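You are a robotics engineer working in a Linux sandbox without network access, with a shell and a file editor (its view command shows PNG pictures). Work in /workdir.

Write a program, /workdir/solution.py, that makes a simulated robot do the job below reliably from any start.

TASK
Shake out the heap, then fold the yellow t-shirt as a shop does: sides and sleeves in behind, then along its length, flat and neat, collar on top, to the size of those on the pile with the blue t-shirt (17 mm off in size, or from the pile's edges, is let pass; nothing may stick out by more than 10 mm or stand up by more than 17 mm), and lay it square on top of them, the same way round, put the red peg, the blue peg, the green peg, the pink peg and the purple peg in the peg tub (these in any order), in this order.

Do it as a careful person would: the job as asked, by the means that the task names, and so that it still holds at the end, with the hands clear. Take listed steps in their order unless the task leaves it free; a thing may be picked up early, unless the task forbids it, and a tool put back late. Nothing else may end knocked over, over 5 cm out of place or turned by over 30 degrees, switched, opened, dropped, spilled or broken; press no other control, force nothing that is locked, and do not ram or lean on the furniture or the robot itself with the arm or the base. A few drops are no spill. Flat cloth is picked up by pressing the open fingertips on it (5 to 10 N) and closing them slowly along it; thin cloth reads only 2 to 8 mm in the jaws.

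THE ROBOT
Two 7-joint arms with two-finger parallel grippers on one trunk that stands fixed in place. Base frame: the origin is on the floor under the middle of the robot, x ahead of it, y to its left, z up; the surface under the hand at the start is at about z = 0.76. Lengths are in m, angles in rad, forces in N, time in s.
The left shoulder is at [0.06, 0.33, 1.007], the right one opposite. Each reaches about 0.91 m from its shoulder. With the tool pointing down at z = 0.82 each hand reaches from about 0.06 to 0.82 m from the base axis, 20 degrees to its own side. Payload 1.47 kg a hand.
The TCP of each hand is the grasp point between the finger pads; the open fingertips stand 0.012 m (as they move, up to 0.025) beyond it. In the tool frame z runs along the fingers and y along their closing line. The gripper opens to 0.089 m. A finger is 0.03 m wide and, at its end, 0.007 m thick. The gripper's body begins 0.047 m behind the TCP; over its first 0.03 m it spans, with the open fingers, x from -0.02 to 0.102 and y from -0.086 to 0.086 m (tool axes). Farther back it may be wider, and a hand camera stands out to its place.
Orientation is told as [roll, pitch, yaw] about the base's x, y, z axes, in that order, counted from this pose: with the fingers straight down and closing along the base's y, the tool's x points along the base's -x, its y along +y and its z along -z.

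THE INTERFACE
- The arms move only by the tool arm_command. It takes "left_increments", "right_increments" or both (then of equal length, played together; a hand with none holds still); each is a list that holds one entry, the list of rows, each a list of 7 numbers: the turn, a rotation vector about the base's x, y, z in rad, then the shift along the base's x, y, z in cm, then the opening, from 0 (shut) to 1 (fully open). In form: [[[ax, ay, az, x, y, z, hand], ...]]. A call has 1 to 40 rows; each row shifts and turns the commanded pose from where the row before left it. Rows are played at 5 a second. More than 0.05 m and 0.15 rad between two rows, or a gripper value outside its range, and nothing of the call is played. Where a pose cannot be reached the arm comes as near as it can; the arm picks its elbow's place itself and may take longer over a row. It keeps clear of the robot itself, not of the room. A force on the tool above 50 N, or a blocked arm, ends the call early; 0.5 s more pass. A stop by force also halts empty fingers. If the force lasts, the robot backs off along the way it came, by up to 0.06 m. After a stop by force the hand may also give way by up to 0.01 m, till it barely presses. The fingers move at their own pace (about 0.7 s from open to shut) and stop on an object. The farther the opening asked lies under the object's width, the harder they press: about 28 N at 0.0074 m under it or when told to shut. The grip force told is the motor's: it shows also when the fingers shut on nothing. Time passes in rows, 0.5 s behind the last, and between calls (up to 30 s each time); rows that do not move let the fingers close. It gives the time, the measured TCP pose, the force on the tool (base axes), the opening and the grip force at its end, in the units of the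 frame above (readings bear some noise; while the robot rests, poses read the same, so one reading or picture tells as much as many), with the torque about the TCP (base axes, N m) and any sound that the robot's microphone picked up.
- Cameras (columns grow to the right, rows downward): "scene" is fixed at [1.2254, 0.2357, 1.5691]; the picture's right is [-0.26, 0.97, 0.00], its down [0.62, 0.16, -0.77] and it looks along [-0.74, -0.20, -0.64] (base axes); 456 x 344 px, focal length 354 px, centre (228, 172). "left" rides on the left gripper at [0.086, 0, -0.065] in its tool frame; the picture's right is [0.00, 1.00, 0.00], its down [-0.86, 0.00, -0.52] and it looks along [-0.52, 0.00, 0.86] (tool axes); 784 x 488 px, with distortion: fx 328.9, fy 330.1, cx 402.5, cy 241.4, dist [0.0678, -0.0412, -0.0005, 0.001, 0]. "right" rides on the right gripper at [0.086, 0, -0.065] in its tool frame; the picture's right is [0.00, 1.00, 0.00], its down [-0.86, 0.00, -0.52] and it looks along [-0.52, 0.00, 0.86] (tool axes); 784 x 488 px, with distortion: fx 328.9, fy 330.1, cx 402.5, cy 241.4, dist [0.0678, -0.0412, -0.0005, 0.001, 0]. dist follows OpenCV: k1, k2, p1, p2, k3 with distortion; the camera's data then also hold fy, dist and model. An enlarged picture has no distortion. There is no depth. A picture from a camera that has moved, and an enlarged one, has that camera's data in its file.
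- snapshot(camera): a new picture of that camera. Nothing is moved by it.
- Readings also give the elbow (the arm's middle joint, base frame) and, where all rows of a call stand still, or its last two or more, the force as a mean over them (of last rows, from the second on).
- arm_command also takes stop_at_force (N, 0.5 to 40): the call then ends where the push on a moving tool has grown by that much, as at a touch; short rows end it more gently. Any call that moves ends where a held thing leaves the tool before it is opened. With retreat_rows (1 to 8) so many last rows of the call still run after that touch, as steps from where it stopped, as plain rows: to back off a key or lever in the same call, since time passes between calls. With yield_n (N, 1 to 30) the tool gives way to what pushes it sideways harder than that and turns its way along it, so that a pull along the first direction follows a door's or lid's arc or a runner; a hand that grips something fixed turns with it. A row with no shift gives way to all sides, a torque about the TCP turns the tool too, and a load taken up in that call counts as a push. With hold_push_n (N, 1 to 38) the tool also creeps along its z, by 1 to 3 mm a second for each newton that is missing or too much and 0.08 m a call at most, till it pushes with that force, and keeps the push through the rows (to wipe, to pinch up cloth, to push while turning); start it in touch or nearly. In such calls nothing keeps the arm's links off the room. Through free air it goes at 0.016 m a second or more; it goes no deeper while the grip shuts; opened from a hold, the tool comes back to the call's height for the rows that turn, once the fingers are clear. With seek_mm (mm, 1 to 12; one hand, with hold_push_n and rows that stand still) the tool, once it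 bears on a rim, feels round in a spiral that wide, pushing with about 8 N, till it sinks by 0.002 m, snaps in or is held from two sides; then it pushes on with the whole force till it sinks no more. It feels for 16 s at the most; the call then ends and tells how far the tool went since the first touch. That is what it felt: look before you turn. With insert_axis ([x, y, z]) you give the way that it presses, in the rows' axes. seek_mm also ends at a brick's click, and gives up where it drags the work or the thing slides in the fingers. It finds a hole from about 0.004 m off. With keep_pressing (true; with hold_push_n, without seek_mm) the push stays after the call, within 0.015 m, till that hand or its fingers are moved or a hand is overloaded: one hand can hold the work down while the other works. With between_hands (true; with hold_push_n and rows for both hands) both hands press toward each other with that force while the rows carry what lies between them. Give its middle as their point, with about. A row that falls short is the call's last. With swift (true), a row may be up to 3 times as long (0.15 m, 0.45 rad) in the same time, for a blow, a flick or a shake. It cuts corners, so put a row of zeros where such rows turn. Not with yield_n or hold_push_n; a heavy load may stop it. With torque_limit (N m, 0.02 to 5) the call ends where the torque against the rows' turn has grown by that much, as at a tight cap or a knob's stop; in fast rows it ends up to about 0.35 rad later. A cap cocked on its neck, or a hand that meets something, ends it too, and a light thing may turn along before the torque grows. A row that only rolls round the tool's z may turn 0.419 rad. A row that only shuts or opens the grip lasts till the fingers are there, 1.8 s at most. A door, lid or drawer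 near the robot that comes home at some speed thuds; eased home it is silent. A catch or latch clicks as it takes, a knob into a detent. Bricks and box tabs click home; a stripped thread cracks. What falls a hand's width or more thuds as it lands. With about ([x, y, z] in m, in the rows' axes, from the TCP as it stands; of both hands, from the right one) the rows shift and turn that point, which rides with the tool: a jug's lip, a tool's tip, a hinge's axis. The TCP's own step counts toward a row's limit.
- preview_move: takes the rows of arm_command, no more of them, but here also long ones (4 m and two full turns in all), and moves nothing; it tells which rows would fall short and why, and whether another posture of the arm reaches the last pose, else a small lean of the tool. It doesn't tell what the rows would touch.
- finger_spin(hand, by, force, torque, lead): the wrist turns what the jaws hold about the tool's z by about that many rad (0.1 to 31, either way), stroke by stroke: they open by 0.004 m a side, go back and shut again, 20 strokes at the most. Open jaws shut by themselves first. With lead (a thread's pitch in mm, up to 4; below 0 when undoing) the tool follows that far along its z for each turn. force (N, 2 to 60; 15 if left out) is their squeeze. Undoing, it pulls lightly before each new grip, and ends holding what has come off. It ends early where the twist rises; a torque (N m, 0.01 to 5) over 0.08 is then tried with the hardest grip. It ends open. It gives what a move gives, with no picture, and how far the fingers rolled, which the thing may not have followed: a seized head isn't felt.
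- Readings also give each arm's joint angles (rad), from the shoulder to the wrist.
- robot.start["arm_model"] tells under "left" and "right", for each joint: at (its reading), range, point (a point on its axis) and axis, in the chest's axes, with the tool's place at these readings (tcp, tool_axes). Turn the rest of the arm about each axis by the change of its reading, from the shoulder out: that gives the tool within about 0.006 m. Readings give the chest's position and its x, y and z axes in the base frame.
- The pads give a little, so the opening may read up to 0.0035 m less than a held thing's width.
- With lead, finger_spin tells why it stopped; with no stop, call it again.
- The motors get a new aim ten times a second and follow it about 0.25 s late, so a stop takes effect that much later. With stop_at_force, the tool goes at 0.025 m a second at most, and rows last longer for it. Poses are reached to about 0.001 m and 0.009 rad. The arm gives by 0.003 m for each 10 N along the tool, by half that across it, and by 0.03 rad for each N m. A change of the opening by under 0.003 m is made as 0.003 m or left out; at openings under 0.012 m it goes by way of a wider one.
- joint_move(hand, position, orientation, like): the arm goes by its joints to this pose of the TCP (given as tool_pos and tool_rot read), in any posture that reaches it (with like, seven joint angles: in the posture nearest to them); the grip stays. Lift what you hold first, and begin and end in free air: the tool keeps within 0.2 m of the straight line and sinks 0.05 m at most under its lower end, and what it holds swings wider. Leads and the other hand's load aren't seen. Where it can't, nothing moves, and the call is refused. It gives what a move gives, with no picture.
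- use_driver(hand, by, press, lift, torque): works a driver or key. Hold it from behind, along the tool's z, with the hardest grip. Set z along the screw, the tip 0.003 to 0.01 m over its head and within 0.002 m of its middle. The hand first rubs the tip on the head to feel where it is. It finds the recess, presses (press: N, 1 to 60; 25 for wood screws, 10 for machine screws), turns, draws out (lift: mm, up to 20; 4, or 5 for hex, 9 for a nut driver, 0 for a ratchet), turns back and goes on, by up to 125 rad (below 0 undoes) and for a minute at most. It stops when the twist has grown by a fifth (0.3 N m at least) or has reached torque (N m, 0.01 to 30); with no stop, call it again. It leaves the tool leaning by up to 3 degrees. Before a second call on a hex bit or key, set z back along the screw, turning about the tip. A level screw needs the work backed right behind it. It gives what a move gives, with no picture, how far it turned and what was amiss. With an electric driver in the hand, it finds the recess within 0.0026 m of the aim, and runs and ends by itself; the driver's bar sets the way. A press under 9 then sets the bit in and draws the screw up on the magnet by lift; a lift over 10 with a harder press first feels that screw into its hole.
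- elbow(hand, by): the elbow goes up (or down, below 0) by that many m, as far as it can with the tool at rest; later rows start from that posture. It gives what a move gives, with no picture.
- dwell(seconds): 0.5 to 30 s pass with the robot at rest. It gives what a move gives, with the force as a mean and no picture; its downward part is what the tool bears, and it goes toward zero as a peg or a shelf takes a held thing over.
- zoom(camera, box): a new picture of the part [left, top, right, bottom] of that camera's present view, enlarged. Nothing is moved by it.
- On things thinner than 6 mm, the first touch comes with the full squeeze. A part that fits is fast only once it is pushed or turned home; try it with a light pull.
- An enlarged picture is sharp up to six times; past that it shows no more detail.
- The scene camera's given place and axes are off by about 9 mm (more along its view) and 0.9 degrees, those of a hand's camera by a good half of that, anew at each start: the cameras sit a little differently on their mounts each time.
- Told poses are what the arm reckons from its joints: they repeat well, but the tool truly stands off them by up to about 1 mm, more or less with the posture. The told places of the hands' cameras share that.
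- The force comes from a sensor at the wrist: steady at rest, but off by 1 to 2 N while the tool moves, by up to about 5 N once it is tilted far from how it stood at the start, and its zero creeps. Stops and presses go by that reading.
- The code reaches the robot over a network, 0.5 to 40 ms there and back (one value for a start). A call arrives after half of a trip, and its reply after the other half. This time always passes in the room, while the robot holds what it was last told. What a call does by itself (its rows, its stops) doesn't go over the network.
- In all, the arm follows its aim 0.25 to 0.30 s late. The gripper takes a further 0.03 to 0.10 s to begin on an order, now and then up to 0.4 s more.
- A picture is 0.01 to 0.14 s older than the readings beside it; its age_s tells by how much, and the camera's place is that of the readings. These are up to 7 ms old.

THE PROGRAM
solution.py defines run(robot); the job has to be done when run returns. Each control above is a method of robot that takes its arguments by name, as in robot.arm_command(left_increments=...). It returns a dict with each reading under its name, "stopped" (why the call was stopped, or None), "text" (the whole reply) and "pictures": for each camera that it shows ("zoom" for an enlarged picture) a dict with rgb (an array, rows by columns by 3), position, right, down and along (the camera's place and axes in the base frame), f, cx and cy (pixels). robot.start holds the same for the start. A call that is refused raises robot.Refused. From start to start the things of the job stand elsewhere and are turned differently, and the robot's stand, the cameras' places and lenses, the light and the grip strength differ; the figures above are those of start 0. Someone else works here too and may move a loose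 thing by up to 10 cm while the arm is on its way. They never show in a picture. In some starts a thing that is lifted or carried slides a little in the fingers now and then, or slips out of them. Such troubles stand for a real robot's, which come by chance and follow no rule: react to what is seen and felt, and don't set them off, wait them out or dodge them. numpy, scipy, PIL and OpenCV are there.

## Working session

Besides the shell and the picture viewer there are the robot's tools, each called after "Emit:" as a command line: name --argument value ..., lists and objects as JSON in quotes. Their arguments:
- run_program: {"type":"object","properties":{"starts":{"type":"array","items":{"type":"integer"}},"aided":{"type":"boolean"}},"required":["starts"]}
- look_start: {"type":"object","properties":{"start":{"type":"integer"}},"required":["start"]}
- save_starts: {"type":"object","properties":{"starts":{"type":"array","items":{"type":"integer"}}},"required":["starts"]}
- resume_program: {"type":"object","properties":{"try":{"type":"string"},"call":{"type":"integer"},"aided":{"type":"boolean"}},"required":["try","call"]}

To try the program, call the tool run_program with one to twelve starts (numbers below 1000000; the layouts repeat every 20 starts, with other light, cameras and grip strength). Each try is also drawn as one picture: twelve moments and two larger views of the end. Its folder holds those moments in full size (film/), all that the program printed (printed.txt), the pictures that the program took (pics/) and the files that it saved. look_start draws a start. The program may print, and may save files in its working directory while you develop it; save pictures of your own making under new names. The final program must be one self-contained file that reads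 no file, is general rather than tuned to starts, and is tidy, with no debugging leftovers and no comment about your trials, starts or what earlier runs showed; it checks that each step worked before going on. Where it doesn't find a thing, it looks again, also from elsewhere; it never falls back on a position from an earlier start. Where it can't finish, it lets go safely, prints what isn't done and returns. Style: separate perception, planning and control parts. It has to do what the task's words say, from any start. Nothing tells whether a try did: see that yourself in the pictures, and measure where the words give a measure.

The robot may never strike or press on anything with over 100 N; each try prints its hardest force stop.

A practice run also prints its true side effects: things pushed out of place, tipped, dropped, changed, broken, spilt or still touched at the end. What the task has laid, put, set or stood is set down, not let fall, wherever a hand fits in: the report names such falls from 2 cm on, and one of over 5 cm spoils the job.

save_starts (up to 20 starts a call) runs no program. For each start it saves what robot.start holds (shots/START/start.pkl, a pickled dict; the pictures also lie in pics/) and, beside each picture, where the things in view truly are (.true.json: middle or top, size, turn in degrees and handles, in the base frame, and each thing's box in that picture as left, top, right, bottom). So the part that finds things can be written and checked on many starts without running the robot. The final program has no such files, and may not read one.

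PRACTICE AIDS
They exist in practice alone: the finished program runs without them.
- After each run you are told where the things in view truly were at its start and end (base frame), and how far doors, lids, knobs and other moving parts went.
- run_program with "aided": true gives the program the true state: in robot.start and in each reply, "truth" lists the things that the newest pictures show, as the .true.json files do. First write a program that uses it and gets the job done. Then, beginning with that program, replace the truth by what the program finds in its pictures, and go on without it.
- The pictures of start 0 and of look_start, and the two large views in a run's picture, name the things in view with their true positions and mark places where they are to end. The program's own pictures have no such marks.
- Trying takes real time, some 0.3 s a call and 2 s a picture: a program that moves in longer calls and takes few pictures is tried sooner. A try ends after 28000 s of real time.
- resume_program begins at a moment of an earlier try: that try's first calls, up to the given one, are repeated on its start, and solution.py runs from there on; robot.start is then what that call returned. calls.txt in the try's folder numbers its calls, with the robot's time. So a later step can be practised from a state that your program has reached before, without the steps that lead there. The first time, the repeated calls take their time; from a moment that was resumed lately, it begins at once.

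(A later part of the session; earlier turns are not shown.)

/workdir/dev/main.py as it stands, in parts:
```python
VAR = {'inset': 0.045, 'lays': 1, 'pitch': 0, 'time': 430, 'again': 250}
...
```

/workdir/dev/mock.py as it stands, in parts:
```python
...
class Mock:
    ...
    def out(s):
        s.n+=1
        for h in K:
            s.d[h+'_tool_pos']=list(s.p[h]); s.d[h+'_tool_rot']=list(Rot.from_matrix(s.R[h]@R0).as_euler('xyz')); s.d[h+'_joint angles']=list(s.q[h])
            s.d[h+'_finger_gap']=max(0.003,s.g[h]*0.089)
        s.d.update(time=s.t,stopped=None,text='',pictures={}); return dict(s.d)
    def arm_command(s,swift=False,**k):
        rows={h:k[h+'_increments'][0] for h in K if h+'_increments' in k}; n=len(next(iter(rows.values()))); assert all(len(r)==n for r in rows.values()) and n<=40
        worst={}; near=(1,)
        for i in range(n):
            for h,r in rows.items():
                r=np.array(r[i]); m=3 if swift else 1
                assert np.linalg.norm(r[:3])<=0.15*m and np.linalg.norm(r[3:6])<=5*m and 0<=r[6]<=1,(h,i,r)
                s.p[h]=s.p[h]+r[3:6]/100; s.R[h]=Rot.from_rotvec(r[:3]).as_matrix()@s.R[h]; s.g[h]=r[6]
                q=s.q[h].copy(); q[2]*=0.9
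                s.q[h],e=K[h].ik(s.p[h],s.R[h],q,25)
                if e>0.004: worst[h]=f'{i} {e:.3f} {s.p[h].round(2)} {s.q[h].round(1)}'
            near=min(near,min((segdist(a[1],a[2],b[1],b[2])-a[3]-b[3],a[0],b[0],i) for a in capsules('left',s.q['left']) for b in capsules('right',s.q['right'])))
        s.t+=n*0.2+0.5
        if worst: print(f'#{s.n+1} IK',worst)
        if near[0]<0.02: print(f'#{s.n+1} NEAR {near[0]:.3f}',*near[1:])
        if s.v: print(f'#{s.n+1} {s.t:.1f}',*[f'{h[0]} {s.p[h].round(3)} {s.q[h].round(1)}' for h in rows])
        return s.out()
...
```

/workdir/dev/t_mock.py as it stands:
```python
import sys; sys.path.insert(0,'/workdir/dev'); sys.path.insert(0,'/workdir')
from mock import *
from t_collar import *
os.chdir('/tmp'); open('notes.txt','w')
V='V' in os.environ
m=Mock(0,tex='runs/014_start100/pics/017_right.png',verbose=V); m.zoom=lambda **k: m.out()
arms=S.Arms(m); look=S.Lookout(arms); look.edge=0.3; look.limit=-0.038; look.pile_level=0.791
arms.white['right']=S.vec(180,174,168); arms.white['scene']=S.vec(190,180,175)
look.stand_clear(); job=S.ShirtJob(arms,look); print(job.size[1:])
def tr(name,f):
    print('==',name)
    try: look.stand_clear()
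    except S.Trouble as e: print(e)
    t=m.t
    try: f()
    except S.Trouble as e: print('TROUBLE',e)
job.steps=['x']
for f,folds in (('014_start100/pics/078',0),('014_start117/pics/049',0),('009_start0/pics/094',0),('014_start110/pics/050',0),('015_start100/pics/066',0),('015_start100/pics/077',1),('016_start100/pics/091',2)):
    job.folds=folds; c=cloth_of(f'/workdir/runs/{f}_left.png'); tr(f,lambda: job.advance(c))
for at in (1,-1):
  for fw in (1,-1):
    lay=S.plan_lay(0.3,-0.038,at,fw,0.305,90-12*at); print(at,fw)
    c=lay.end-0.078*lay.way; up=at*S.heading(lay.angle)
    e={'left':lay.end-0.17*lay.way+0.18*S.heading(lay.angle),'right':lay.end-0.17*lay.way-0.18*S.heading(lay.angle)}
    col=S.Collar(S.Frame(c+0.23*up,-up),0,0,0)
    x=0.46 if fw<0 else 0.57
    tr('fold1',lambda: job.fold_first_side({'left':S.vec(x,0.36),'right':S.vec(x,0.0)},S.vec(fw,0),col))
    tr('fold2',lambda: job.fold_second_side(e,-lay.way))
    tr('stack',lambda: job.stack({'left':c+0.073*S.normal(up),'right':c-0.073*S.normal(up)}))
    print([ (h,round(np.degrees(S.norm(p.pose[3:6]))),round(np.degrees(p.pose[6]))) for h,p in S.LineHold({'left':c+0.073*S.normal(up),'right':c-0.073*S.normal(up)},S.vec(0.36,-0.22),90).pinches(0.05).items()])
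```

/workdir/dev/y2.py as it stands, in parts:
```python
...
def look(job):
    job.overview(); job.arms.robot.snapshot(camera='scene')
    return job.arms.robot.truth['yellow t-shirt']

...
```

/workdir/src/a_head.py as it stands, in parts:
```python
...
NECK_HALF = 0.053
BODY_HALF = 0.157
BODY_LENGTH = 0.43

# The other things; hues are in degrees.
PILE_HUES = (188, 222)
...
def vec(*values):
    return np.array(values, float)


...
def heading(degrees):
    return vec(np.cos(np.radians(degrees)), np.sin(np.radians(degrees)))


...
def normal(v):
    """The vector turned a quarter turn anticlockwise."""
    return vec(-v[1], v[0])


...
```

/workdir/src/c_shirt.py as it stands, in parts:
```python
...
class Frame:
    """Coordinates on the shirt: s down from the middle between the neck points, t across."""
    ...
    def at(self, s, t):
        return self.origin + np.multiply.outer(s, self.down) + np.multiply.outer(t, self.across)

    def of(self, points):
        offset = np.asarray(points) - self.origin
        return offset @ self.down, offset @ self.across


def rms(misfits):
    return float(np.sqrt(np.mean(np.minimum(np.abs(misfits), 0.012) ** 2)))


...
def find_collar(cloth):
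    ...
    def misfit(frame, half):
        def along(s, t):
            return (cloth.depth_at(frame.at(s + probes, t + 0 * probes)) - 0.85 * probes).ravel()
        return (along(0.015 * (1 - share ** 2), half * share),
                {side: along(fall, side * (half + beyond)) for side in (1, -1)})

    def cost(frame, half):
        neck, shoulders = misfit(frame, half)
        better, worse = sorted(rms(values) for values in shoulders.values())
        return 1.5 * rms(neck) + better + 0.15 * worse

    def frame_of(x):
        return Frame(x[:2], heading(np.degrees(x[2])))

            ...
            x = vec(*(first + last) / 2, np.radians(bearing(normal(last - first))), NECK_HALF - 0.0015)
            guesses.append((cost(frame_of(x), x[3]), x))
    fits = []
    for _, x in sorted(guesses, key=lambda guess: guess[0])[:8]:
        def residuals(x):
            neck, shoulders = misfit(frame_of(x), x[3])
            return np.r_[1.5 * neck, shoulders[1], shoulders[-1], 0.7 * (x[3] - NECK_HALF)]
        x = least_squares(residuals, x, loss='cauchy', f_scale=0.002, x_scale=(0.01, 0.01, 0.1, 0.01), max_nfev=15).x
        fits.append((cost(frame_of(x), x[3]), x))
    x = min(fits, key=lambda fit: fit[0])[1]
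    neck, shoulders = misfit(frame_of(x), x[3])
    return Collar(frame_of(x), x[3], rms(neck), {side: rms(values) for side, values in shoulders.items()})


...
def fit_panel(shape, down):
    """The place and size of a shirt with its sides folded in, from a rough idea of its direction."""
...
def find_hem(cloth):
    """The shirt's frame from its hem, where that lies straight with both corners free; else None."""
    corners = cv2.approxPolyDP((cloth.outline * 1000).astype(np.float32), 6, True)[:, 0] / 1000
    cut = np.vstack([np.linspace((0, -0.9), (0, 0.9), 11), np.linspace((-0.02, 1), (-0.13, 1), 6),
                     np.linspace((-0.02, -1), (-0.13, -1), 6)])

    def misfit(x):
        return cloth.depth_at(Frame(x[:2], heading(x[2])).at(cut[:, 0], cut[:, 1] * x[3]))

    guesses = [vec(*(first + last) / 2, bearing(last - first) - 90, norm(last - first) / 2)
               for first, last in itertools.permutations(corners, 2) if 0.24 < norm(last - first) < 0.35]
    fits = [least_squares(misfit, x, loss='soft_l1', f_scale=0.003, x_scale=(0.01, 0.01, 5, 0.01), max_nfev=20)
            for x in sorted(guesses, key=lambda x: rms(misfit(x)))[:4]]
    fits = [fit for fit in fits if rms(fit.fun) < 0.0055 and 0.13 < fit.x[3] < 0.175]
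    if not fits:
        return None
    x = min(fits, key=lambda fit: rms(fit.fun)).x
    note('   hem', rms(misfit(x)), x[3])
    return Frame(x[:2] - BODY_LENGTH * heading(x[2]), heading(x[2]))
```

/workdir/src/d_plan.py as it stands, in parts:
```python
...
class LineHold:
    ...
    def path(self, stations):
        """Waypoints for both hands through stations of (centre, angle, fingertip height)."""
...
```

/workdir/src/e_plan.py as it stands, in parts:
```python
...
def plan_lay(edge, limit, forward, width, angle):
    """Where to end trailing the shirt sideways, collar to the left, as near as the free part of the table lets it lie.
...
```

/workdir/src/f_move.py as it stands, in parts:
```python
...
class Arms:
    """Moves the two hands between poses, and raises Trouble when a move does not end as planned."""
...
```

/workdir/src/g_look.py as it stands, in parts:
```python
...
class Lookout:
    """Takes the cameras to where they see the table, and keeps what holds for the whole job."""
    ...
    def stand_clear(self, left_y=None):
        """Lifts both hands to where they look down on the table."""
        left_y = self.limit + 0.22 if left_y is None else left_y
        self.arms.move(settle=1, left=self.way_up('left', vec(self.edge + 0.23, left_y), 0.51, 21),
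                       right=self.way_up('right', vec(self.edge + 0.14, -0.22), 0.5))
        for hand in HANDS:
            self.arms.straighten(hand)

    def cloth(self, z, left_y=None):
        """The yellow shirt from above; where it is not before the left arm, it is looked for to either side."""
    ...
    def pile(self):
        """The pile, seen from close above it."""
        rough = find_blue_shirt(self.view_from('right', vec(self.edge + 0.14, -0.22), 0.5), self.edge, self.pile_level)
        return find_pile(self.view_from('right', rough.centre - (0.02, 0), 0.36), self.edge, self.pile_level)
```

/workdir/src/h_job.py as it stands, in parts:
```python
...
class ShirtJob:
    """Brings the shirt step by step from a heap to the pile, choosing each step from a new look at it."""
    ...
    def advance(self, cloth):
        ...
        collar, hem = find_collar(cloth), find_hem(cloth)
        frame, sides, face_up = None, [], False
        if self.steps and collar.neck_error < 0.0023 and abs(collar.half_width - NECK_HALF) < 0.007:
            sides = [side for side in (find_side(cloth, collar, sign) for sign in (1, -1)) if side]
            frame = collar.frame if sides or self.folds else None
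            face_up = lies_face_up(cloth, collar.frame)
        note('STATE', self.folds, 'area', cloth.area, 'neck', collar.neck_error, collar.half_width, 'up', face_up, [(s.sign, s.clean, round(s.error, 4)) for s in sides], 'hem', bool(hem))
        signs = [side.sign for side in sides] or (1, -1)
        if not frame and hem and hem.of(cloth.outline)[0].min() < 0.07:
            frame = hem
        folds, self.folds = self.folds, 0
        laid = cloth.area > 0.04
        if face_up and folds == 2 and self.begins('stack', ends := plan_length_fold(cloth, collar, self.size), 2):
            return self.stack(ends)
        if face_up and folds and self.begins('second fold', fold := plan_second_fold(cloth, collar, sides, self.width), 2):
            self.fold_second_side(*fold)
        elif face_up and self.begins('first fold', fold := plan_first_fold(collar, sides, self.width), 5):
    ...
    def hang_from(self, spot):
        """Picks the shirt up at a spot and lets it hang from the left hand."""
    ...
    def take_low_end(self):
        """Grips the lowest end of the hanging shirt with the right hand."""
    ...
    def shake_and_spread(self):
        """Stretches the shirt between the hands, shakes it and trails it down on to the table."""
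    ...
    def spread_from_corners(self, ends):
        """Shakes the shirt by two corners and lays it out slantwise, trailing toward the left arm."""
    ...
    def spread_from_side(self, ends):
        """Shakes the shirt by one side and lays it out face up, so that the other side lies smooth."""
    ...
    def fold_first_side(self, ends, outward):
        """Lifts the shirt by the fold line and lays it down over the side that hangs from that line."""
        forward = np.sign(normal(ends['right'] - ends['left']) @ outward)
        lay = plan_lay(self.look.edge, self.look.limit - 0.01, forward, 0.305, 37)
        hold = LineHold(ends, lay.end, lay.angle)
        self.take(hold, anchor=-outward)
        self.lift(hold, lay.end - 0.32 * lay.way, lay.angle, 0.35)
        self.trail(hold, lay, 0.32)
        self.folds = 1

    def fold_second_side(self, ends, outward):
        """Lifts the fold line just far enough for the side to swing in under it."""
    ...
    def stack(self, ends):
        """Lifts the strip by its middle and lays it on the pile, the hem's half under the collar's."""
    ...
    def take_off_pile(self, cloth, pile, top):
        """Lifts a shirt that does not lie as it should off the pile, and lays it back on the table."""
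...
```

View /tmp/a.png

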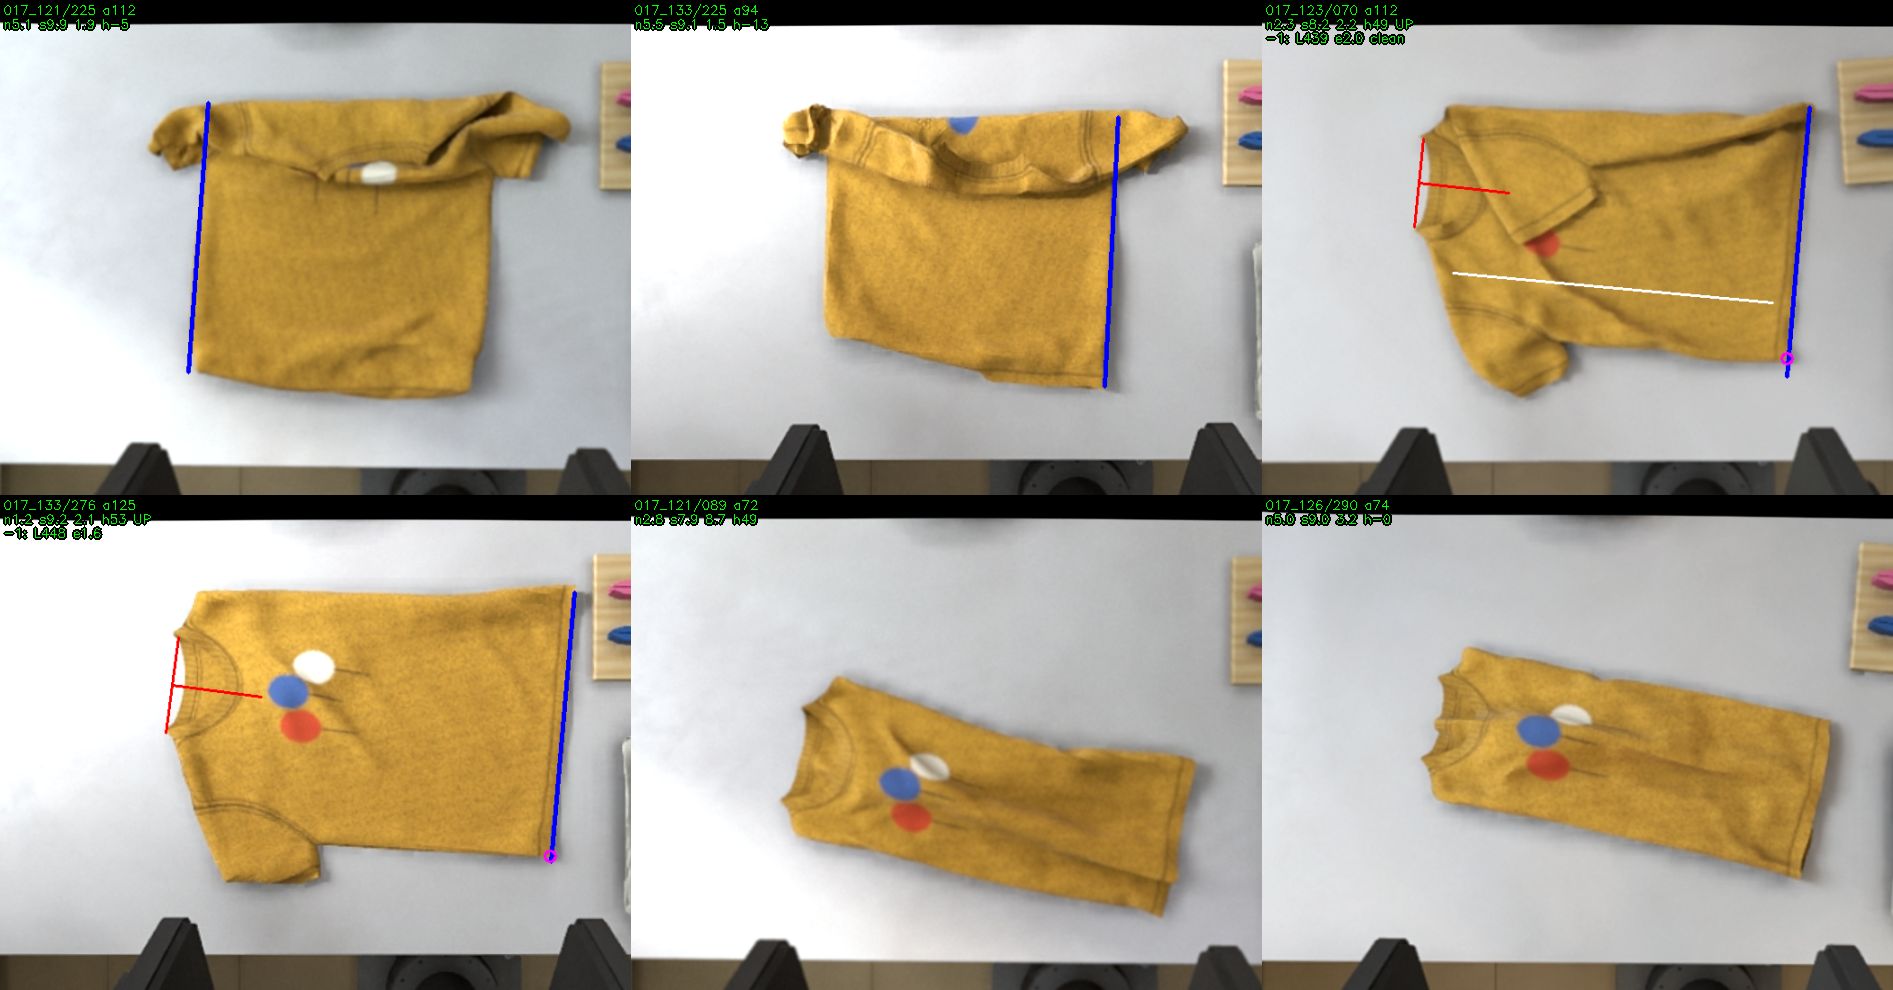

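```bash
cd /workdir; python3 - <<'E'
from dev.ed import *
cut('c_shirt.py',"    fits = [fit for fit in fits if rms(fit.fun) < 0.0055",None,'''    for fit in sorted(fits, key=lambda fit: rms(fit.fun)):
        frame = Frame(fit.x[:2] - BODY_LENGTH * heading(fit.x[2]), heading(fit.x[2]))
        beyond = frame.of(cloth.outline)[0].max() - BODY_LENGTH
        if rms(fit.fun) < 0.0065 and 0.13 < fit.x[3] < 0.175 and beyond < 0.025:
            note('   hem', rms(fit.fun), fit.x[3])
            return frame
    return None
''')
sub('c_shirt.py',"key=lambda x: rms(misfit(x)))[:4]]","key=lambda x: rms(misfit(x)))[:6]]")
sub('c_shirt.py',"        fits.append((cost(frame_of(x), x[3]), x))","        fits.append((cost(frame_of(x), x[3]) + max(0.0, abs(x[3] - NECK_HALF) - 0.007), x))")
sub('h_job.py',"""        if not frame and hem and hem.of""","""        if not frame and self.folds == 2:
            frame = fit_panel(cloth, -heading(FOLD_ANGLE)).frame
        if not frame and hem and hem.of""")
sub('h_job.py',"forward, 0.305, 37)","forward, 0.305, FOLD_ANGLE)")
sub('a_head.py',"BODY_LENGTH = 0.43\n","BODY_LENGTH = 0.43\nFOLD_ANGLE = 37.0\n")
open('dev/t_mock.py','w').write('''import sys; sys.path.insert(0,'/workdir/dev'); sys.path.insert(0,'/workdir')
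from mock import *
from t_collar import *
os.chdir('/tmp'); open('notes.txt','w')
V='V' in os.environ
m=Mock(0,tex='runs/014_start100/pics/017_right.png',verbose=V); m.zoom=lambda **k: m.out()
arms=S.Arms(m); look=S.Lookout(arms); look.edge=0.3; look.limit=-0.038; look.pile_level=0.791
arms.white['right']=S.vec(180,174,168); arms.white['scene']=S.vec(190,180,175)
S.peek=lambda *a: None
def note(*a):
    if a[0]=='   close': print(*a)
S.note=note
look.stand_clear(); job=S.ShirtJob(arms,look); print(job.size[1:]); pile=look.pile(); look.pile=lambda: pile
def tr(name,f):
    print('==',name)
    try: look.stand_clear()
    except S.Trouble as e: print(e)
    try: f()
    except S.Trouble as e: print('TROUBLE',e)
job.steps=['x']; v=S.vec
tr('hem',lambda: job.spread_from_corners({'left':v(0.40,0.33),'right':v(0.39,0.06)}))
tr('corner',lambda: job.spread_from_corners({'left':v(0.42,0.13),'right':v(0.66,0.01)}))
tr('corner2',lambda: job.spread_from_corners({'left':v(0.36,0.33),'right':v(0.66,0.01)}))
tr('corner3',lambda: job.spread_from_corners({'left':v(0.66,0.4),'right':v(0.38,0.1)}))
tr('side from hem',lambda: job.spread_from_side({'left':v(0.33,0.22),'right':v(0.63,0.0)}))
tr('side from 37',lambda: job.spread_from_side({'left':v(0.63,0.37),'right':v(0.34,0.15)}))
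tr('shake',lambda: (job.hang_from(v(0.45,0.2)),job.take_low_end(),job.shake_and_spread()))
for fw in (1,-1):
    lay=S.plan_lay(0.3,-0.048,fw,0.305,S.FOLD_ANGLE); c=lay.end-0.078*lay.way; up=S.heading(lay.angle); print(fw,lay.end,c)
    e={'left':lay.end-0.17*lay.way+0.18*up,'right':lay.end-0.17*lay.way-0.18*up}
    x=0.46 if fw<0 else 0.57
    tr('fold1',lambda: job.fold_first_side({'left':v(x,0.36),'right':v(x,0.0)},v(fw,0)))
    tr('fold1 again',lambda: job.fold_first_side(e,-lay.way))
    tr('fold2',lambda: job.fold_second_side(e,-lay.way))
    for half,pitch in ((0.055,0),(0.036,25)):
        S.VAR.update(pitch=pitch,lays=2)
        tr('stack',lambda: job.stack({'left':c+half*S.normal(up),'right':c-half*S.normal(up)}))
class C: outline=pile.frame.at(v(0,0.22,0.1),v(0.09,-0.09,0))
tr('off',lambda: job.take_off_pile(C,pile,0.802))
''')
E
dev/build.sh; time python3 dev/t_mock.py
```

```text
1538 solution.py
(np.float64(0.23010556234719043), np.float64(0.1914801679400321), 0.0014846769816959787)
== hem
== corner
== corner2
== corner3
== side from hem
== side from 37
== shake
1 [0.60912866 0.07537208] [0.56218709 0.13766565]
== fold1
== fold1 again
== fold2
== stack
   close 9.594068226860484 [0.382, 0.608]
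TROUBLE the yellow t-shirt is not in view
== stack
   close 22.19610085682057 [0.355, 0.61]
TROUBLE the yellow t-shirt is not in view
-1 [0.47372028 0.25506507] [0.52066185 0.1927715 ]
== fold1
== fold1 again
== fold2
== stack
   close 9.594068226860475 [0.331, 0.609]
TROUBLE the yellow t-shirt is not in view
== stack
   close 22.19610085682057 [0.306, 0.607]
TROUBLE the yellow t-shirt is not in view
== off
real	0m24.825s
user	0m23.074s
sys	0m1.346s
```

```bash
cd /workdir; sed -i 's/if near\[0\]<0.02:/if near[0]<float(os.environ.get("N",0.02)):/' dev/mock.py; N=0.05 python3 dev/t_mock.py | grep -v TROUBLE | head -70; python3 dev/mock.py 0 2>&1 | cut -c1-200 | head -20
```

```text
(np.float64(0.23010556234719043), np.float64(0.1914801679400321), 0.0014846769816959787)
== hem
== corner
#19 NEAR 0.043 cam cam 19
== corner2
#26 NEAR 0.049 cam cam 1
== corner3
== side from hem
== side from 37
== shake
1 [0.60912866 0.07537208] [0.56218709 0.13766565]
== fold1
== fold1 again
== fold2
== stack
   close 9.594068226860484 [0.382, 0.608]
#99 NEAR 0.024 box box 19
#100 NEAR 0.024 box box 12
#101 NEAR 0.026 box box 0
#102 NEAR 0.027 box box 6
#103 NEAR 0.027 box box 15
#104 NEAR 0.027 box box 6
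#105 NEAR 0.027 box box 1
#106 NEAR 0.048 box box 0
== stack
   close 22.19610085682057 [0.355, 0.61]
#114 NEAR 0.036 box box 18
#115 NEAR 0.036 box box 0
#116 NEAR 0.037 box box 0
#117 NEAR 0.039 box box 2
#118 NEAR 0.039 box box 4
#119 NEAR 0.039 box box 0
#120 NEAR 0.039 box box 1
-1 [0.47372028 0.25506507] [0.52066185 0.1927715 ]
== fold1
== fold1 again
#141 NEAR 0.049 fore1 wrist 1
== fold2
== stack
   close 9.594068226860475 [0.331, 0.609]
#150 NEAR 0.024 box box 19
#151 NEAR 0.024 box box 12
#152 NEAR 0.026 box box 0
#153 NEAR 0.027 box box 6
#154 NEAR 0.027 box box 15
#155 NEAR 0.027 box box 6
#156 NEAR 0.027 box box 1
#157 NEAR 0.048 box box 0
== stack
   close 22.19610085682057 [0.306, 0.607]
#165 NEAR 0.036 box box 20
#166 NEAR 0.036 box box 0
#167 NEAR 0.037 box box 0
#168 NEAR 0.039 box box 2
#169 NEAR 0.039 box box 4
#170 NEAR 0.039 box box 0
#171 NEAR 0.039 box box 3
== off
Stopped: the blue t-shirt is not in view
Not done: folding the t-shirt on to the pile
Not done: putting the pegs in the tub
#0 [0s r0] VAR {'inset': 0.055, 'lays': 2, 'pitch': 0, 'time': 430, 'again': 250}
```

Emit:
run_program --starts '[135,136,137,138,139,140,141,142,143,144,145,146]' --aided true

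```text
start 135: the program ran to its end; ended at 448 s after 149 calls; force stops 0; side effects: none; picture: runs/018_start135/film.png
truly, at the start (base frame, m): yellow t-shirt middle [0.513, 0.439, 0.792], its own corners (two of the hem, then the upper outer ends) [[0.434, 0.435, 0.761], [0.506, 0.443, 0.761], [0.562, 0.341, 0.761], [0.458, 0.516, 0.761]], the middle of its top edge [0.597, 0.416, 0.765], 20% lying open; red peg middle [0.636, -0.214, 0.774], turned 93.0 degrees; peg tub top [0.703, -0.358, 0.764], turned -96.0 degrees; blue peg middle [0.662, -0.106, 0.774], turned 86.0 degrees; green peg middle [0.686, -0.214, 0.774], turned 92.0 degrees; pink peg middle [0.712, -0.106, 0.774], turned 88.0 degrees; purple peg middle [0.736, -0.214, 0.774], turned 94.0 degrees; folded blue t-shirt middle [0.452, -0.21, 0.791], turned -89.0 degrees; folded white t-shirt middle [0.462, -0.206, 0.77], turned -92.0 degrees; lid middle [0.65, -0.505, 0.997], turned 90.0 degrees; orange flask middle [0.65, -0.505, 0.884], turned 90.0 degrees; little wooden board middle [0.686, -0.16, 0.764], turned 0.0 degrees; peg tub middle [0.703, -0.358, 0.785], turned -96.0 degrees
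truly, at the end (base frame, m): yellow t-shirt middle [0.59, 0.191, 0.769], its own corners (two of the hem, then the upper outer ends) [[0.568, 0.123, 0.762], [0.676, 0.013, 0.778], [0.607, 0.265, 0.761], [0.358, 0.274, 0.763]], the middle of its top edge [0.601, 0.368, 0.762], 57% lying open; red peg middle [0.636, -0.214, 0.774], turned 93.0 degrees; peg tub top [0.703, -0.358, 0.764], turned -96.0 degrees; blue peg middle [0.662, -0.106, 0.774], turned 86.0 degrees; green peg middle [0.686, -0.214, 0.774], turned 92.0 degrees; pink peg middle [0.712, -0.106, 0.774], turned 88.0 degrees; purple peg middle [0.736, -0.214, 0.774], turned 94.0 degrees; folded blue t-shirt middle [0.452, -0.21, 0.791], turned -89.0 degrees; folded white t-shirt middle [0.462, -0.206, 0.77], turned -92.0 degrees; lid middle [0.65, -0.505, 0.997], turned 90.0 degrees
Not done: folding the t-shirt on to the pile
Not done: putting the pegs in the tub

start 136: the program ran to its end; ended at 438 s after 175 calls; force stops 0; side effects: none; picture: runs/018_start136/film.png
truly, at the start (base frame, m): yellow t-shirt middle [0.513, 0.439, 0.792], its own corners (two of the hem, then the upper outer ends) [[0.434, 0.435, 0.761], [0.506, 0.443, 0.761], [0.562, 0.341, 0.761], [0.458, 0.516, 0.761]], the middle of its top edge [0.597, 0.416, 0.765], 20% lying open; red peg middle [0.628, -0.219, 0.774], turned 93.0 degrees; peg tub top [0.688, -0.369, 0.764], turned -97.0 degrees; blue peg middle [0.653, -0.111, 0.774], turned 86.0 degrees; green peg middle [0.678, -0.219, 0.774], turned 92.0 degrees; pink peg middle [0.703, -0.111, 0.774], turned 88.0 degrees; purple peg middle [0.728, -0.219, 0.774], turned 94.0 degrees; lid middle [0.65, -0.505, 0.997], turned 90.0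 degrees; lid middle [0.68, -0.635, 0.985], turned 90.0 degrees; orange flask middle [0.65, -0.505, 0.884], turned 90.0 degrees; drinking bottle middle [0.68, -0.635, 0.876], turned 90.0 degrees
truly, at the end (base frame, m): yellow t-shirt middle [0.582, 0.149, 0.768], its own corners (two of the hem, then the upper outer ends) [[0.38, 0.053, 0.77], [0.444, -0.016, 0.772], [0.641, 0.224, 0.761], [0.683, 0.202, 0.765]], the middle of its top edge [0.746, 0.266, 0.762], 54% lying open; red peg middle [0.628, -0.219, 0.774], turned 93.0 degrees; peg tub top [0.688, -0.369, 0.764], turned -97.0 degrees; blue peg middle [0.653, -0.111, 0.774], turned 86.0 degrees; green peg middle [0.678, -0.219, 0.774], turned 92.0 degrees; pink peg middle [0.703, -0.111, 0.774], turned 88.0 degrees; purple peg middle [0.728, -0.219, 0.774], turned 94.0 degrees; folded blue t-shirt middle [0.441, -0.206, 0.791], turned -91.0 degrees; folded white t-shirt middle [0.451, -0.204, 0.77], turned -94.0 degrees; lid middle [0.65, -0.505, 0.997], turned 90.0 degrees
Not done: folding the t-shirt on to the pile
Not done: putting the pegs in the tub

start 137: the program ran to its end; ended at 464 s after 171 calls; force stops 0; side effects: none; picture: runs/018_start137/film.png
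truly, at the start (base frame, m): yellow t-shirt middle [0.513, 0.439, 0.792], its own corners (two of the hem, then the upper outer ends) [[0.434, 0.435, 0.761], [0.506, 0.443, 0.761], [0.562, 0.341, 0.761], [0.458, 0.516, 0.761]], the middle of its top edge [0.597, 0.416, 0.765], 20% lying open; red peg middle [0.628, -0.219, 0.774], turned 93.0 degrees; peg tub top [0.679, -0.382, 0.764], turned -95.0 degrees; blue peg middle [0.653, -0.111, 0.774], turned 86.0 degrees; green peg middle [0.678, -0.219, 0.774], turned 92.0 degrees; pink peg middle [0.703, -0.111, 0.774], turned 88.0 degrees; purple peg middle [0.728, -0.219, 0.774], turned 94.0 degrees; lid middle [0.65, -0.505, 0.997], turned 90.0 degrees; lid middle [0.68, -0.635, 0.985], turned 90.0 degrees; orange flask middle [0.65, -0.505, 0.884], turned 90.0 degrees; drinking bottle middle [0.68, -0.635, 0.876], turned 90.0 degrees
truly, at the end (base frame, m): yellow t-shirt middle [0.561, 0.18, 0.766], its own corners (two of the hem, then the upper outer ends) [[0.782, 0.224, 0.771], [0.651, -0.035, 0.779], [0.412, 0.095, 0.761], [0.581, 0.411, 0.772]], the middle of its top edge [0.381, 0.27, 0.762], 82% lying open; red peg middle [0.628, -0.219, 0.774], turned 93.0 degrees; peg tub top [0.679, -0.382, 0.764], turned -95.0 degrees; blue peg middle [0.653, -0.111, 0.774], turned 86.0 degrees; green peg middle [0.678, -0.219, 0.774], turned 92.0 degrees; pink peg middle [0.703, -0.111, 0.774], turned 88.0 degrees; purple peg middle [0.728, -0.219, 0.774], turned 94.0 degrees; folded blue t-shirt middle [0.444, -0.203, 0.791], turned -86.0 degrees; folded white t-shirt middle [0.456, -0.196, 0.77], turned -88.0 degrees; lid middle [0.65, -0.505, 0.997], turned 90.0 degrees
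Not done: folding the t-shirt on to the pile
Not done: putting the pegs in the tub

start 138: the program ran to its end; ended at 456 s after 160 calls; force stops 0; side effects: none; picture: runs/018_start138/film.png
truly, at the start (base frame, m): yellow t-shirt middle [0.513, 0.439, 0.792], its own corners (two of the hem, then the upper outer ends) [[0.434, 0.435, 0.761], [0.506, 0.443, 0.761], [0.562, 0.341, 0.761], [0.458, 0.516, 0.761]], the middle of its top edge [0.597, 0.416, 0.765], 20% lying open; red peg middle [0.633, -0.205, 0.774], turned 94.0 degrees; peg tub top [0.696, -0.357, 0.764], turned -88.0 degrees; blue peg middle [0.655, -0.096, 0.774], turned 87.0 degrees; green peg middle [0.683, -0.203, 0.774], turned 93.0 degrees; pink peg middle [0.705, -0.095, 0.774], turned 89.0 degrees; purple peg middle [0.733, -0.202, 0.774], turned 95.0 degrees; folded blue t-shirt middle [0.44, -0.207, 0.791], turned -88.0 degrees; folded white t-shirt middle [0.45, -0.202, 0.77], turned -90.0 degrees
truly, at the end (base frame, m): yellow t-shirt middle [0.547, 0.209, 0.766], its own corners (two of the hem, then the upper outer ends) [[0.332, 0.128, 0.765], [0.425, -0.006, 0.769], [0.752, 0.099, 0.762], [0.636, 0.266, 0.761]], the middle of its top edge [0.691, 0.349, 0.762], 73% lying open; red peg middle [0.633, -0.205, 0.774], turned 94.0 degrees; peg tub top [0.696, -0.357, 0.764], turned -88.0 degrees; blue peg middle [0.655, -0.096, 0.774], turned 87.0 degrees; green peg middle [0.683, -0.203, 0.774], turned 93.0 degrees; pink peg middle [0.705, -0.095, 0.774], turned 89.0 degrees; purple peg middle [0.733, -0.202, 0.774], turned 95.0 degrees; folded blue t-shirt middle [0.44, -0.207, 0.791], turned -88.0 degrees; folded white t-shirt middle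 [0.45, -0.202, 0.77], turned -90.0 degrees; lid middle [0.65, -0.505, 0.997], turned 90.0 degrees
Not done: folding the t-shirt on to the pile
Not done: putting the pegs in the tub

start 139: the program ran to its end; ended at 446 s after 179 calls; force stops 0; side effects: none; picture: runs/018_start139/film.png
truly, at the start (base frame, m): yellow t-shirt middle [0.507, 0.421, 0.792], its own corners (two of the hem, then the upper outer ends) [[0.586, 0.425, 0.761], [0.514, 0.417, 0.761], [0.458, 0.519, 0.761], [0.562, 0.344, 0.761]], the middle of its top edge [0.423, 0.444, 0.765], 20% lying open; red peg middle [0.628, -0.219, 0.774], turned 93.0 degrees; peg tub top [0.687, -0.375, 0.764], turned -75.0 degrees; blue peg middle [0.653, -0.111, 0.774], turned 86.0 degrees; green peg middle [0.678, -0.219, 0.774], turned 92.0 degrees; pink peg middle [0.703, -0.111, 0.774], turned 88.0 degrees; purple peg middle [0.728, -0.219, 0.774], turned 94.0 degrees; lid middle [0.65, -0.505, 0.997], turned 90.0 degrees; lid middle [0.68, -0.635, 0.985], turned 90.0 degrees; orange flask middle [0.65, -0.505, 0.884], turned 90.0 degrees; drinking bottle middle [0.68, -0.635, 0.876], turned 90.0 degrees
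truly, at the end (base frame, m): yellow t-shirt middle [0.577, 0.193, 0.767], its own corners (two of the hem, then the upper outer ends) [[0.457, -0.028, 0.762], [0.688, -0.028, 0.777], [0.556, 0.291, 0.772], [0.391, 0.286, 0.761]], the middle of its top edge [0.612, 0.386, 0.762], 73% lying open; red peg middle [0.628, -0.219, 0.774], turned 93.0 degrees; peg tub top [0.687, -0.375, 0.764], turned -75.0 degrees; blue peg middle [0.653, -0.111, 0.774], turned 86.0 degrees; green peg middle [0.678, -0.219, 0.774], turned 92.0 degrees; pink peg middle [0.703, -0.111, 0.774], turned 88.0 degrees; purple peg middle [0.728, -0.219, 0.774], turned 94.0 degrees; folded blue t-shirt middle [0.444, -0.228, 0.791], turned -90.0 degrees; folded white t-shirt middle [0.455, -0.225, 0.77], turned -92.0 degrees; lid middle [0.65, -0.505, 0.997], turned 90.0 degrees
Not done: folding the t-shirt on to the pile
Not done: putting the pegs in the tub

start 140: the program ran to its end; ended at 446 s after 172 calls; force stops 0; side effects: none; picture: runs/018_start140/film.png
truly, at the start (base frame, m): yellow t-shirt middle [0.507, 0.421, 0.792], its own corners (two of the hem, then the upper outer ends) [[0.586, 0.425, 0.761], [0.514, 0.417, 0.761], [0.457, 0.519, 0.761], [0.562, 0.344, 0.761]], the middle of its top edge [0.422, 0.444, 0.765], 20% lying open; red peg middle [0.628, -0.219, 0.774], turned 93.0 degrees; peg tub top [0.677, -0.352, 0.764], turned -91.0 degrees; blue peg middle [0.653, -0.111, 0.774], turned 86.0 degrees; green peg middle [0.678, -0.219, 0.774], turned 92.0 degrees; pink peg middle [0.703, -0.111, 0.774], turned 88.0 degrees; purple peg middle [0.728, -0.219, 0.774], turned 94.0 degrees; folded blue t-shirt middle [0.455, -0.226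, 0.791], turned -89.0 degrees; folded white t-shirt middle [0.465, -0.222, 0.77], turned -91.0 degrees; lid middle [0.65, -0.505, 0.997], turned 90.0 degrees; little wooden board middle [0.678, -0.165, 0.764], turned 0.0 degrees; peg tub middle [0.677, -0.352, 0.785], turned -91.0 degrees; orange flask middle [0.65, -0.505, 0.884], turned 90.0 degrees
truly, at the end (base frame, m): yellow t-shirt middle [0.439, -0.228, 0.819], its own corners (two of the hem, then the upper outer ends) [[0.539, -0.174, 0.806], [0.525, -0.302, 0.806], [0.5, -0.208, 0.826], [0.455, -0.239, 0.822]], the middle of its top edge [0.548, -0.231, 0.803], 27% lying open; red peg middle [0.628, -0.219, 0.774], turned 93.0 degrees; peg tub top [0.677, -0.352, 0.764], turned -91.0 degrees; blue peg middle [0.653, -0.111, 0.774], turned 86.0 degrees; green peg middle [0.678, -0.219, 0.774], turned 92.0 degrees; pink peg middle [0.703, -0.111, 0.774], turned 88.0 degrees; purple peg middle [0.728, -0.219, 0.774], turned 94.0 degrees; folded blue t-shirt middle [0.45, -0.226, 0.791], turned -89.0 degrees; folded white t-shirt middle [0.46, -0.222, 0.77], turned -92.0 degrees; lid middle [0.65, -0.505, 0.997], turned 90.0 degrees

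start 141: the program ran to its end; ended at 438 s after 155 calls; force stops 0; side effects: none; picture: runs/018_start141/film.png
truly, at the start (base frame, m): yellow t-shirt middle [0.513, 0.439, 0.792], its own corners (two of the hem, then the upper outer ends) [[0.434, 0.435, 0.761], [0.506, 0.443, 0.761], [0.562, 0.341, 0.761], [0.458, 0.516, 0.761]], the middle of its top edge [0.597, 0.416, 0.765], 20% lying open; red peg middle [0.628, -0.219, 0.774], turned 93.0 degrees; peg tub top [0.687, -0.384, 0.764], turned -86.0 degrees; blue peg middle [0.653, -0.111, 0.774], turned 86.0 degrees; green peg middle [0.678, -0.219, 0.774], turned 92.0 degrees; pink peg middle [0.703, -0.111, 0.774], turned 88.0 degrees; purple peg middle [0.728, -0.219, 0.774], turned 94.0 degrees; lid middle [0.65, -0.505, 0.997], turned 90.0 degrees; orange flask middle [0.65, -0.505, 0.884], turned 90.0 degrees; drinking bottle middle [0.68, -0.635, 0.876], turned 90.0 degrees
truly, at the end (base frame, m): yellow t-shirt middle [0.491, 0.2, 0.765], its own corners (two of the hem, then the upper outer ends) [[0.351, -0.038, 0.762], [0.651, -0.011, 0.762], [0.705, 0.336, 0.767], [0.464, 0.275, 0.761]], the middle of its top edge [0.452, 0.398, 0.762], 85% lying open; red peg middle [0.628, -0.219, 0.774], turned 93.0 degrees; peg tub top [0.687, -0.384, 0.764], turned -86.0 degrees; blue peg middle [0.653, -0.111, 0.774], turned 86.0 degrees; green peg middle [0.678, -0.219, 0.774], turned 92.0 degrees; pink peg middle [0.703, -0.111, 0.774], turned 88.0 degrees; purple peg middle [0.728, -0.219, 0.774], turned 94.0 degrees; folded blue t-shirt middle [0.444, -0.214, 0.791], turned -91.0 degrees; folded white t-shirt middle [0.454, -0.213, 0.77], turned -94.0 degrees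; lid middle [0.65, -0.505, 0.997], turned 90.0 degrees
Not done: folding the t-shirt on to the pile
Not done: putting the pegs in the tub

start 142: the program ran to its end; ended at 459 s after 170 calls; force stops 0; side effects: none; picture: runs/018_start142/film.png
truly, at the start (base frame, m): yellow t-shirt middle [0.507, 0.421, 0.792], its own corners (two of the hem, then the upper outer ends) [[0.586, 0.425, 0.761], [0.514, 0.417, 0.761], [0.457, 0.519, 0.761], [0.562, 0.344, 0.761]], the middle of its top edge [0.422, 0.444, 0.765], 20% lying open; red peg middle [0.628, -0.219, 0.774], turned 93.0 degrees; peg tub top [0.711, -0.371, 0.764], turned -87.0 degrees; blue peg middle [0.653, -0.111, 0.774], turned 86.0 degrees; green peg middle [0.678, -0.219, 0.774], turned 92.0 degrees; pink peg middle [0.703, -0.111, 0.774], turned 88.0 degrees; purple peg middle [0.728, -0.219, 0.774], turned 94.0 degrees; folded blue t-shirt middle [0.455, -0.226, 0.791], turned -89.0 degrees; folded white t-shirt middle [0.465, -0.222, 0.77], turned -91.0 degrees; lid middle [0.65, -0.505, 0.997], turned 90.0 degrees; orange flask middle [0.65, -0.505, 0.884], turned 90.0 degrees; little wooden board middle [0.678, -0.165, 0.764], turned 0.0 degrees; peg tub middle [0.711, -0.371, 0.785], turned -87.0 degrees
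truly, at the end (base frame, m): yellow t-shirt middle [0.562, 0.132, 0.767], its own corners (two of the hem, then the upper outer ends) [[0.795, 0.179, 0.781], [0.683, -0.002, 0.776], [0.366, 0.023, 0.766], [0.531, 0.362, 0.774]], the middle of its top edge [0.379, 0.21, 0.767], 78% lying open; red peg middle [0.658, -0.194, 0.774], turned 87.0 degrees; peg tub top [0.711, -0.371, 0.764], turned -87.0 degrees; blue peg middle [0.695, -0.09, 0.774], turned 77.0 degrees; green peg middle [0.707, -0.2, 0.774], turned 86.0 degrees; pink peg middle [0.743, -0.095, 0.774], turned 82.0 degrees; purple peg middle [0.756, -0.205, 0.774], turned 88.0 degrees; folded blue t-shirt middle [0.455, -0.226, 0.791], turned -89.0 degrees; folded white t-shirt middle [0.465, -0.222, 0.77], turned -91.0 degrees; lid middle [0.65, -0.505, 0.997], turned 90.0 degrees
Not done: folding the t-shirt on to the pile
Not done: putting the pegs in the tub

start 143: the program ran to its end; ended at 451 s after 168 calls; force stops 0; side effects: none; picture: runs/018_start143/film.png
truly, at the start (base frame, m): yellow t-shirt middle [0.513, 0.439, 0.792], its own corners (two of the hem, then the upper outer ends) [[0.434, 0.435, 0.761], [0.506, 0.443, 0.761], [0.562, 0.341, 0.761], [0.458, 0.516, 0.761]], the middle of its top edge [0.597, 0.416, 0.765], 20% lying open; red peg middle [0.642, -0.213, 0.774], turned 97.0 degrees; peg tub top [0.699, -0.355, 0.764], turned -89.0 degrees; blue peg middle [0.66, -0.104, 0.774], turned 90.0 degrees; green peg middle [0.692, -0.21, 0.774], turned 96.0 degrees; pink peg middle [0.71, -0.101, 0.774], turned 92.0 degrees; purple peg middle [0.742, -0.207, 0.774], turned 98.0 degrees; folded blue t-shirt middle [0.455, -0.226, 0.791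], turned -89.0 degrees; folded white t-shirt middle [0.465, -0.222, 0.77], turned -91.0 degrees; lid middle [0.65, -0.505, 0.997], turned 90.0 degrees; little wooden board middle [0.688, -0.156, 0.764], turned 4.0 degrees; peg tub middle [0.699, -0.355, 0.785], turned -89.0 degrees; orange flask middle [0.65, -0.505, 0.884], turned 90.0 degrees
truly, at the end (base frame, m): yellow t-shirt middle [0.547, 0.198, 0.767], its own corners (two of the hem, then the upper outer ends) [[0.35, 0.109, 0.762], [0.414, -0.013, 0.762], [0.75, 0.086, 0.766], [0.595, 0.274, 0.761]], the middle of its top edge [0.694, 0.334, 0.762], 73% lying open; red peg middle [0.642, -0.213, 0.774], turned 97.0 degrees; peg tub top [0.699, -0.355, 0.764], turned -89.0 degrees; blue peg middle [0.66, -0.104, 0.774], turned 90.0 degrees; green peg middle [0.692, -0.21, 0.774], turned 96.0 degrees; pink peg middle [0.71, -0.101, 0.774], turned 92.0 degrees; purple peg middle [0.742, -0.207, 0.774], turned 98.0 degrees; folded blue t-shirt middle [0.455, -0.226, 0.791], turned -89.0 degrees; folded white t-shirt middle [0.465, -0.222, 0.77], turned -91.0 degrees; lid middle [0.65, -0.505, 0.997], turned 90.0 degrees
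Not done: folding the t-shirt on to the pile
Not done: putting the pegs in the tub

start 144: the program ran to its end; ended at 441 s after 163 calls; force stops 0; side effects: none; picture: runs/018_start144/film.png
truly, at the start (base frame, m): yellow t-shirt middle [0.513, 0.439, 0.792], its own corners (two of the hem, then the upper outer ends) [[0.434, 0.435, 0.761], [0.506, 0.443, 0.761], [0.562, 0.341, 0.761], [0.458, 0.516, 0.761]], the middle of its top edge [0.597, 0.416, 0.765], 20% lying open; red peg middle [0.628, -0.219, 0.774], turned 93.0 degrees; peg tub top [0.694, -0.366, 0.764], turned -90.0 degrees; blue peg middle [0.653, -0.111, 0.774], turned 86.0 degrees; green peg middle [0.678, -0.219, 0.774], turned 92.0 degrees; pink peg middle [0.703, -0.111, 0.774], turned 88.0 degrees; purple peg middle [0.728, -0.219, 0.774], turned 94.0 degrees; lid middle [0.65, -0.505, 0.997], turned 90.0 degrees; lid middle [0.68, -0.635, 0.985], turned 90.0 degrees; orange flask middle [0.65, -0.505, 0.884], turned 90.0 degrees; drinking bottle middle [0.68, -0.635, 0.876], turned 90.0 degrees
truly, at the end (base frame, m): yellow t-shirt middle [0.478, 0.171, 0.765], its own corners (two of the hem, then the upper outer ends) [[0.391, -0.035, 0.762], [0.609, -0.056, 0.767], [0.693, 0.276, 0.772], [0.481, 0.267, 0.761]], the middle of its top edge [0.454, 0.371, 0.762], 75% lying open; red peg middle [0.628, -0.219, 0.774], turned 93.0 degrees; peg tub top [0.694, -0.366, 0.764], turned -90.0 degrees; blue peg middle [0.653, -0.111, 0.774], turned 86.0 degrees; green peg middle [0.678, -0.219, 0.774], turned 92.0 degrees; pink peg middle [0.703, -0.111, 0.774], turned 88.0 degrees; purple peg middle [0.728, -0.219, 0.774], turned 94.0 degrees; folded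 blue t-shirt middle [0.442, -0.203, 0.791], turned -87.0 degrees; folded white t-shirt middle [0.453, -0.197, 0.77], turned -90.0 degrees; lid middle [0.65, -0.505, 0.997], turned 90.0 degrees
Not done: folding the t-shirt on to the pile
Not done: putting the pegs in the tub

start 145: the program ran to its end; ended at 489 s after 165 calls; force stops 0; side effects: none; picture: runs/018_start145/film.png
truly, at the start (base frame, m): yellow t-shirt middle [0.507, 0.421, 0.792], its own corners (two of the hem, then the upper outer ends) [[0.586, 0.425, 0.761], [0.514, 0.417, 0.761], [0.457, 0.519, 0.761], [0.562, 0.344, 0.761]], the middle of its top edge [0.422, 0.444, 0.765], 20% lying open; red peg middle [0.628, -0.219, 0.774], turned 93.0 degrees; peg tub top [0.685, -0.366, 0.764], turned -77.0 degrees; blue peg middle [0.653, -0.111, 0.774], turned 86.0 degrees; green peg middle [0.678, -0.219, 0.774], turned 92.0 degrees; pink peg middle [0.703, -0.111, 0.774], turned 88.0 degrees; purple peg middle [0.728, -0.219, 0.774], turned 94.0 degrees; folded blue t-shirt middle [0.443, -0.221, 0.791], turned -88.0 degrees; folded white t-shirt middle [0.453, -0.217, 0.77], turned -91.0 degrees; lid middle [0.65, -0.505, 0.997], turned 90.0 degrees; orange flask middle [0.65, -0.505, 0.884], turned 90.0 degrees
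truly, at the end (base frame, m): yellow t-shirt middle [0.585, 0.21, 0.768], its own corners (two of the hem, then the upper outer ends) [[0.489, 0.174, 0.795], [0.683, -0.023, 0.778], [0.402, 0.099, 0.761], [0.648, 0.399, 0.791]], the middle of its top edge [0.483, 0.335, 0.762], 60% lying open; red peg middle [0.628, -0.219, 0.774], turned 93.0 degrees; peg tub top [0.685, -0.366, 0.764], turned -77.0 degrees; blue peg middle [0.653, -0.111, 0.774], turned 86.0 degrees; green peg middle [0.678, -0.219, 0.774], turned 92.0 degrees; pink peg middle [0.703, -0.111, 0.774], turned 88.0 degrees; purple peg middle [0.728, -0.219, 0.774], turned 94.0 degrees; folded blue t-shirt middle [0.443, -0.221, 0.791], turned -88.0 degrees; folded white t-shirt middle [0.453, -0.217, 0.77], turned -91.0 degrees; lid middle [0.65, -0.505, 0.997], turned 90.0 degrees
Not done: folding the t-shirt on to the pile
Not done: putting the pegs in the tub

start 146: the program ran to its end; ended at 378 s after 155 calls; force stops 0; side effects: none; picture: runs/018_start146/film.png
truly, at the start (base frame, m): yellow t-shirt middle [0.513, 0.439, 0.792], its own corners (two of the hem, then the upper outer ends) [[0.434, 0.435, 0.761], [0.506, 0.443, 0.761], [0.562, 0.341, 0.761], [0.458, 0.516, 0.761]], the middle of its top edge [0.597, 0.416, 0.765], 20% lying open; red peg middle [0.634, -0.213, 0.774], turned 89.0 degrees; peg tub top [0.683, -0.382, 0.764], turned -97.0 degrees; blue peg middle [0.668, -0.107, 0.774], turned 82.0 degrees; green peg middle [0.684, -0.217, 0.774], turned 88.0 degrees; pink peg middle [0.717, -0.111, 0.774], turned 84.0 degrees; purple peg middle [0.734, -0.22, 0.774], turned 90.0 degrees; folded blue t-shirt middle [0.45, -0.193, 0.791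], turned -90.0 degrees; folded white t-shirt middle [0.46, -0.19, 0.77], turned -93.0 degrees
truly, at the end (base frame, m): yellow t-shirt middle [0.435, -0.195, 0.815], its own corners (two of the hem, then the upper outer ends) [[0.525, -0.18, 0.808], [0.523, -0.283, 0.807], [0.5, -0.231, 0.818], [0.489, -0.202, 0.819]], the middle of its top edge [0.55, -0.188, 0.803], 30% lying open; red peg middle [0.634, -0.213, 0.774], turned 89.0 degrees; peg tub top [0.683, -0.382, 0.764], turned -97.0 degrees; blue peg middle [0.668, -0.107, 0.774], turned 82.0 degrees; green peg middle [0.684, -0.217, 0.774], turned 88.0 degrees; pink peg middle [0.717, -0.111, 0.774], turned 84.0 degrees; purple peg middle [0.734, -0.22, 0.774], turned 90.0 degrees; folded blue t-shirt middle [0.446, -0.193, 0.791], turned -90.0 degrees; folded white t-shirt middle [0.456, -0.19, 0.77], turned -93.0 degrees; lid middle [0.65, -0.505, 0.997], turned 90.0 degrees
```

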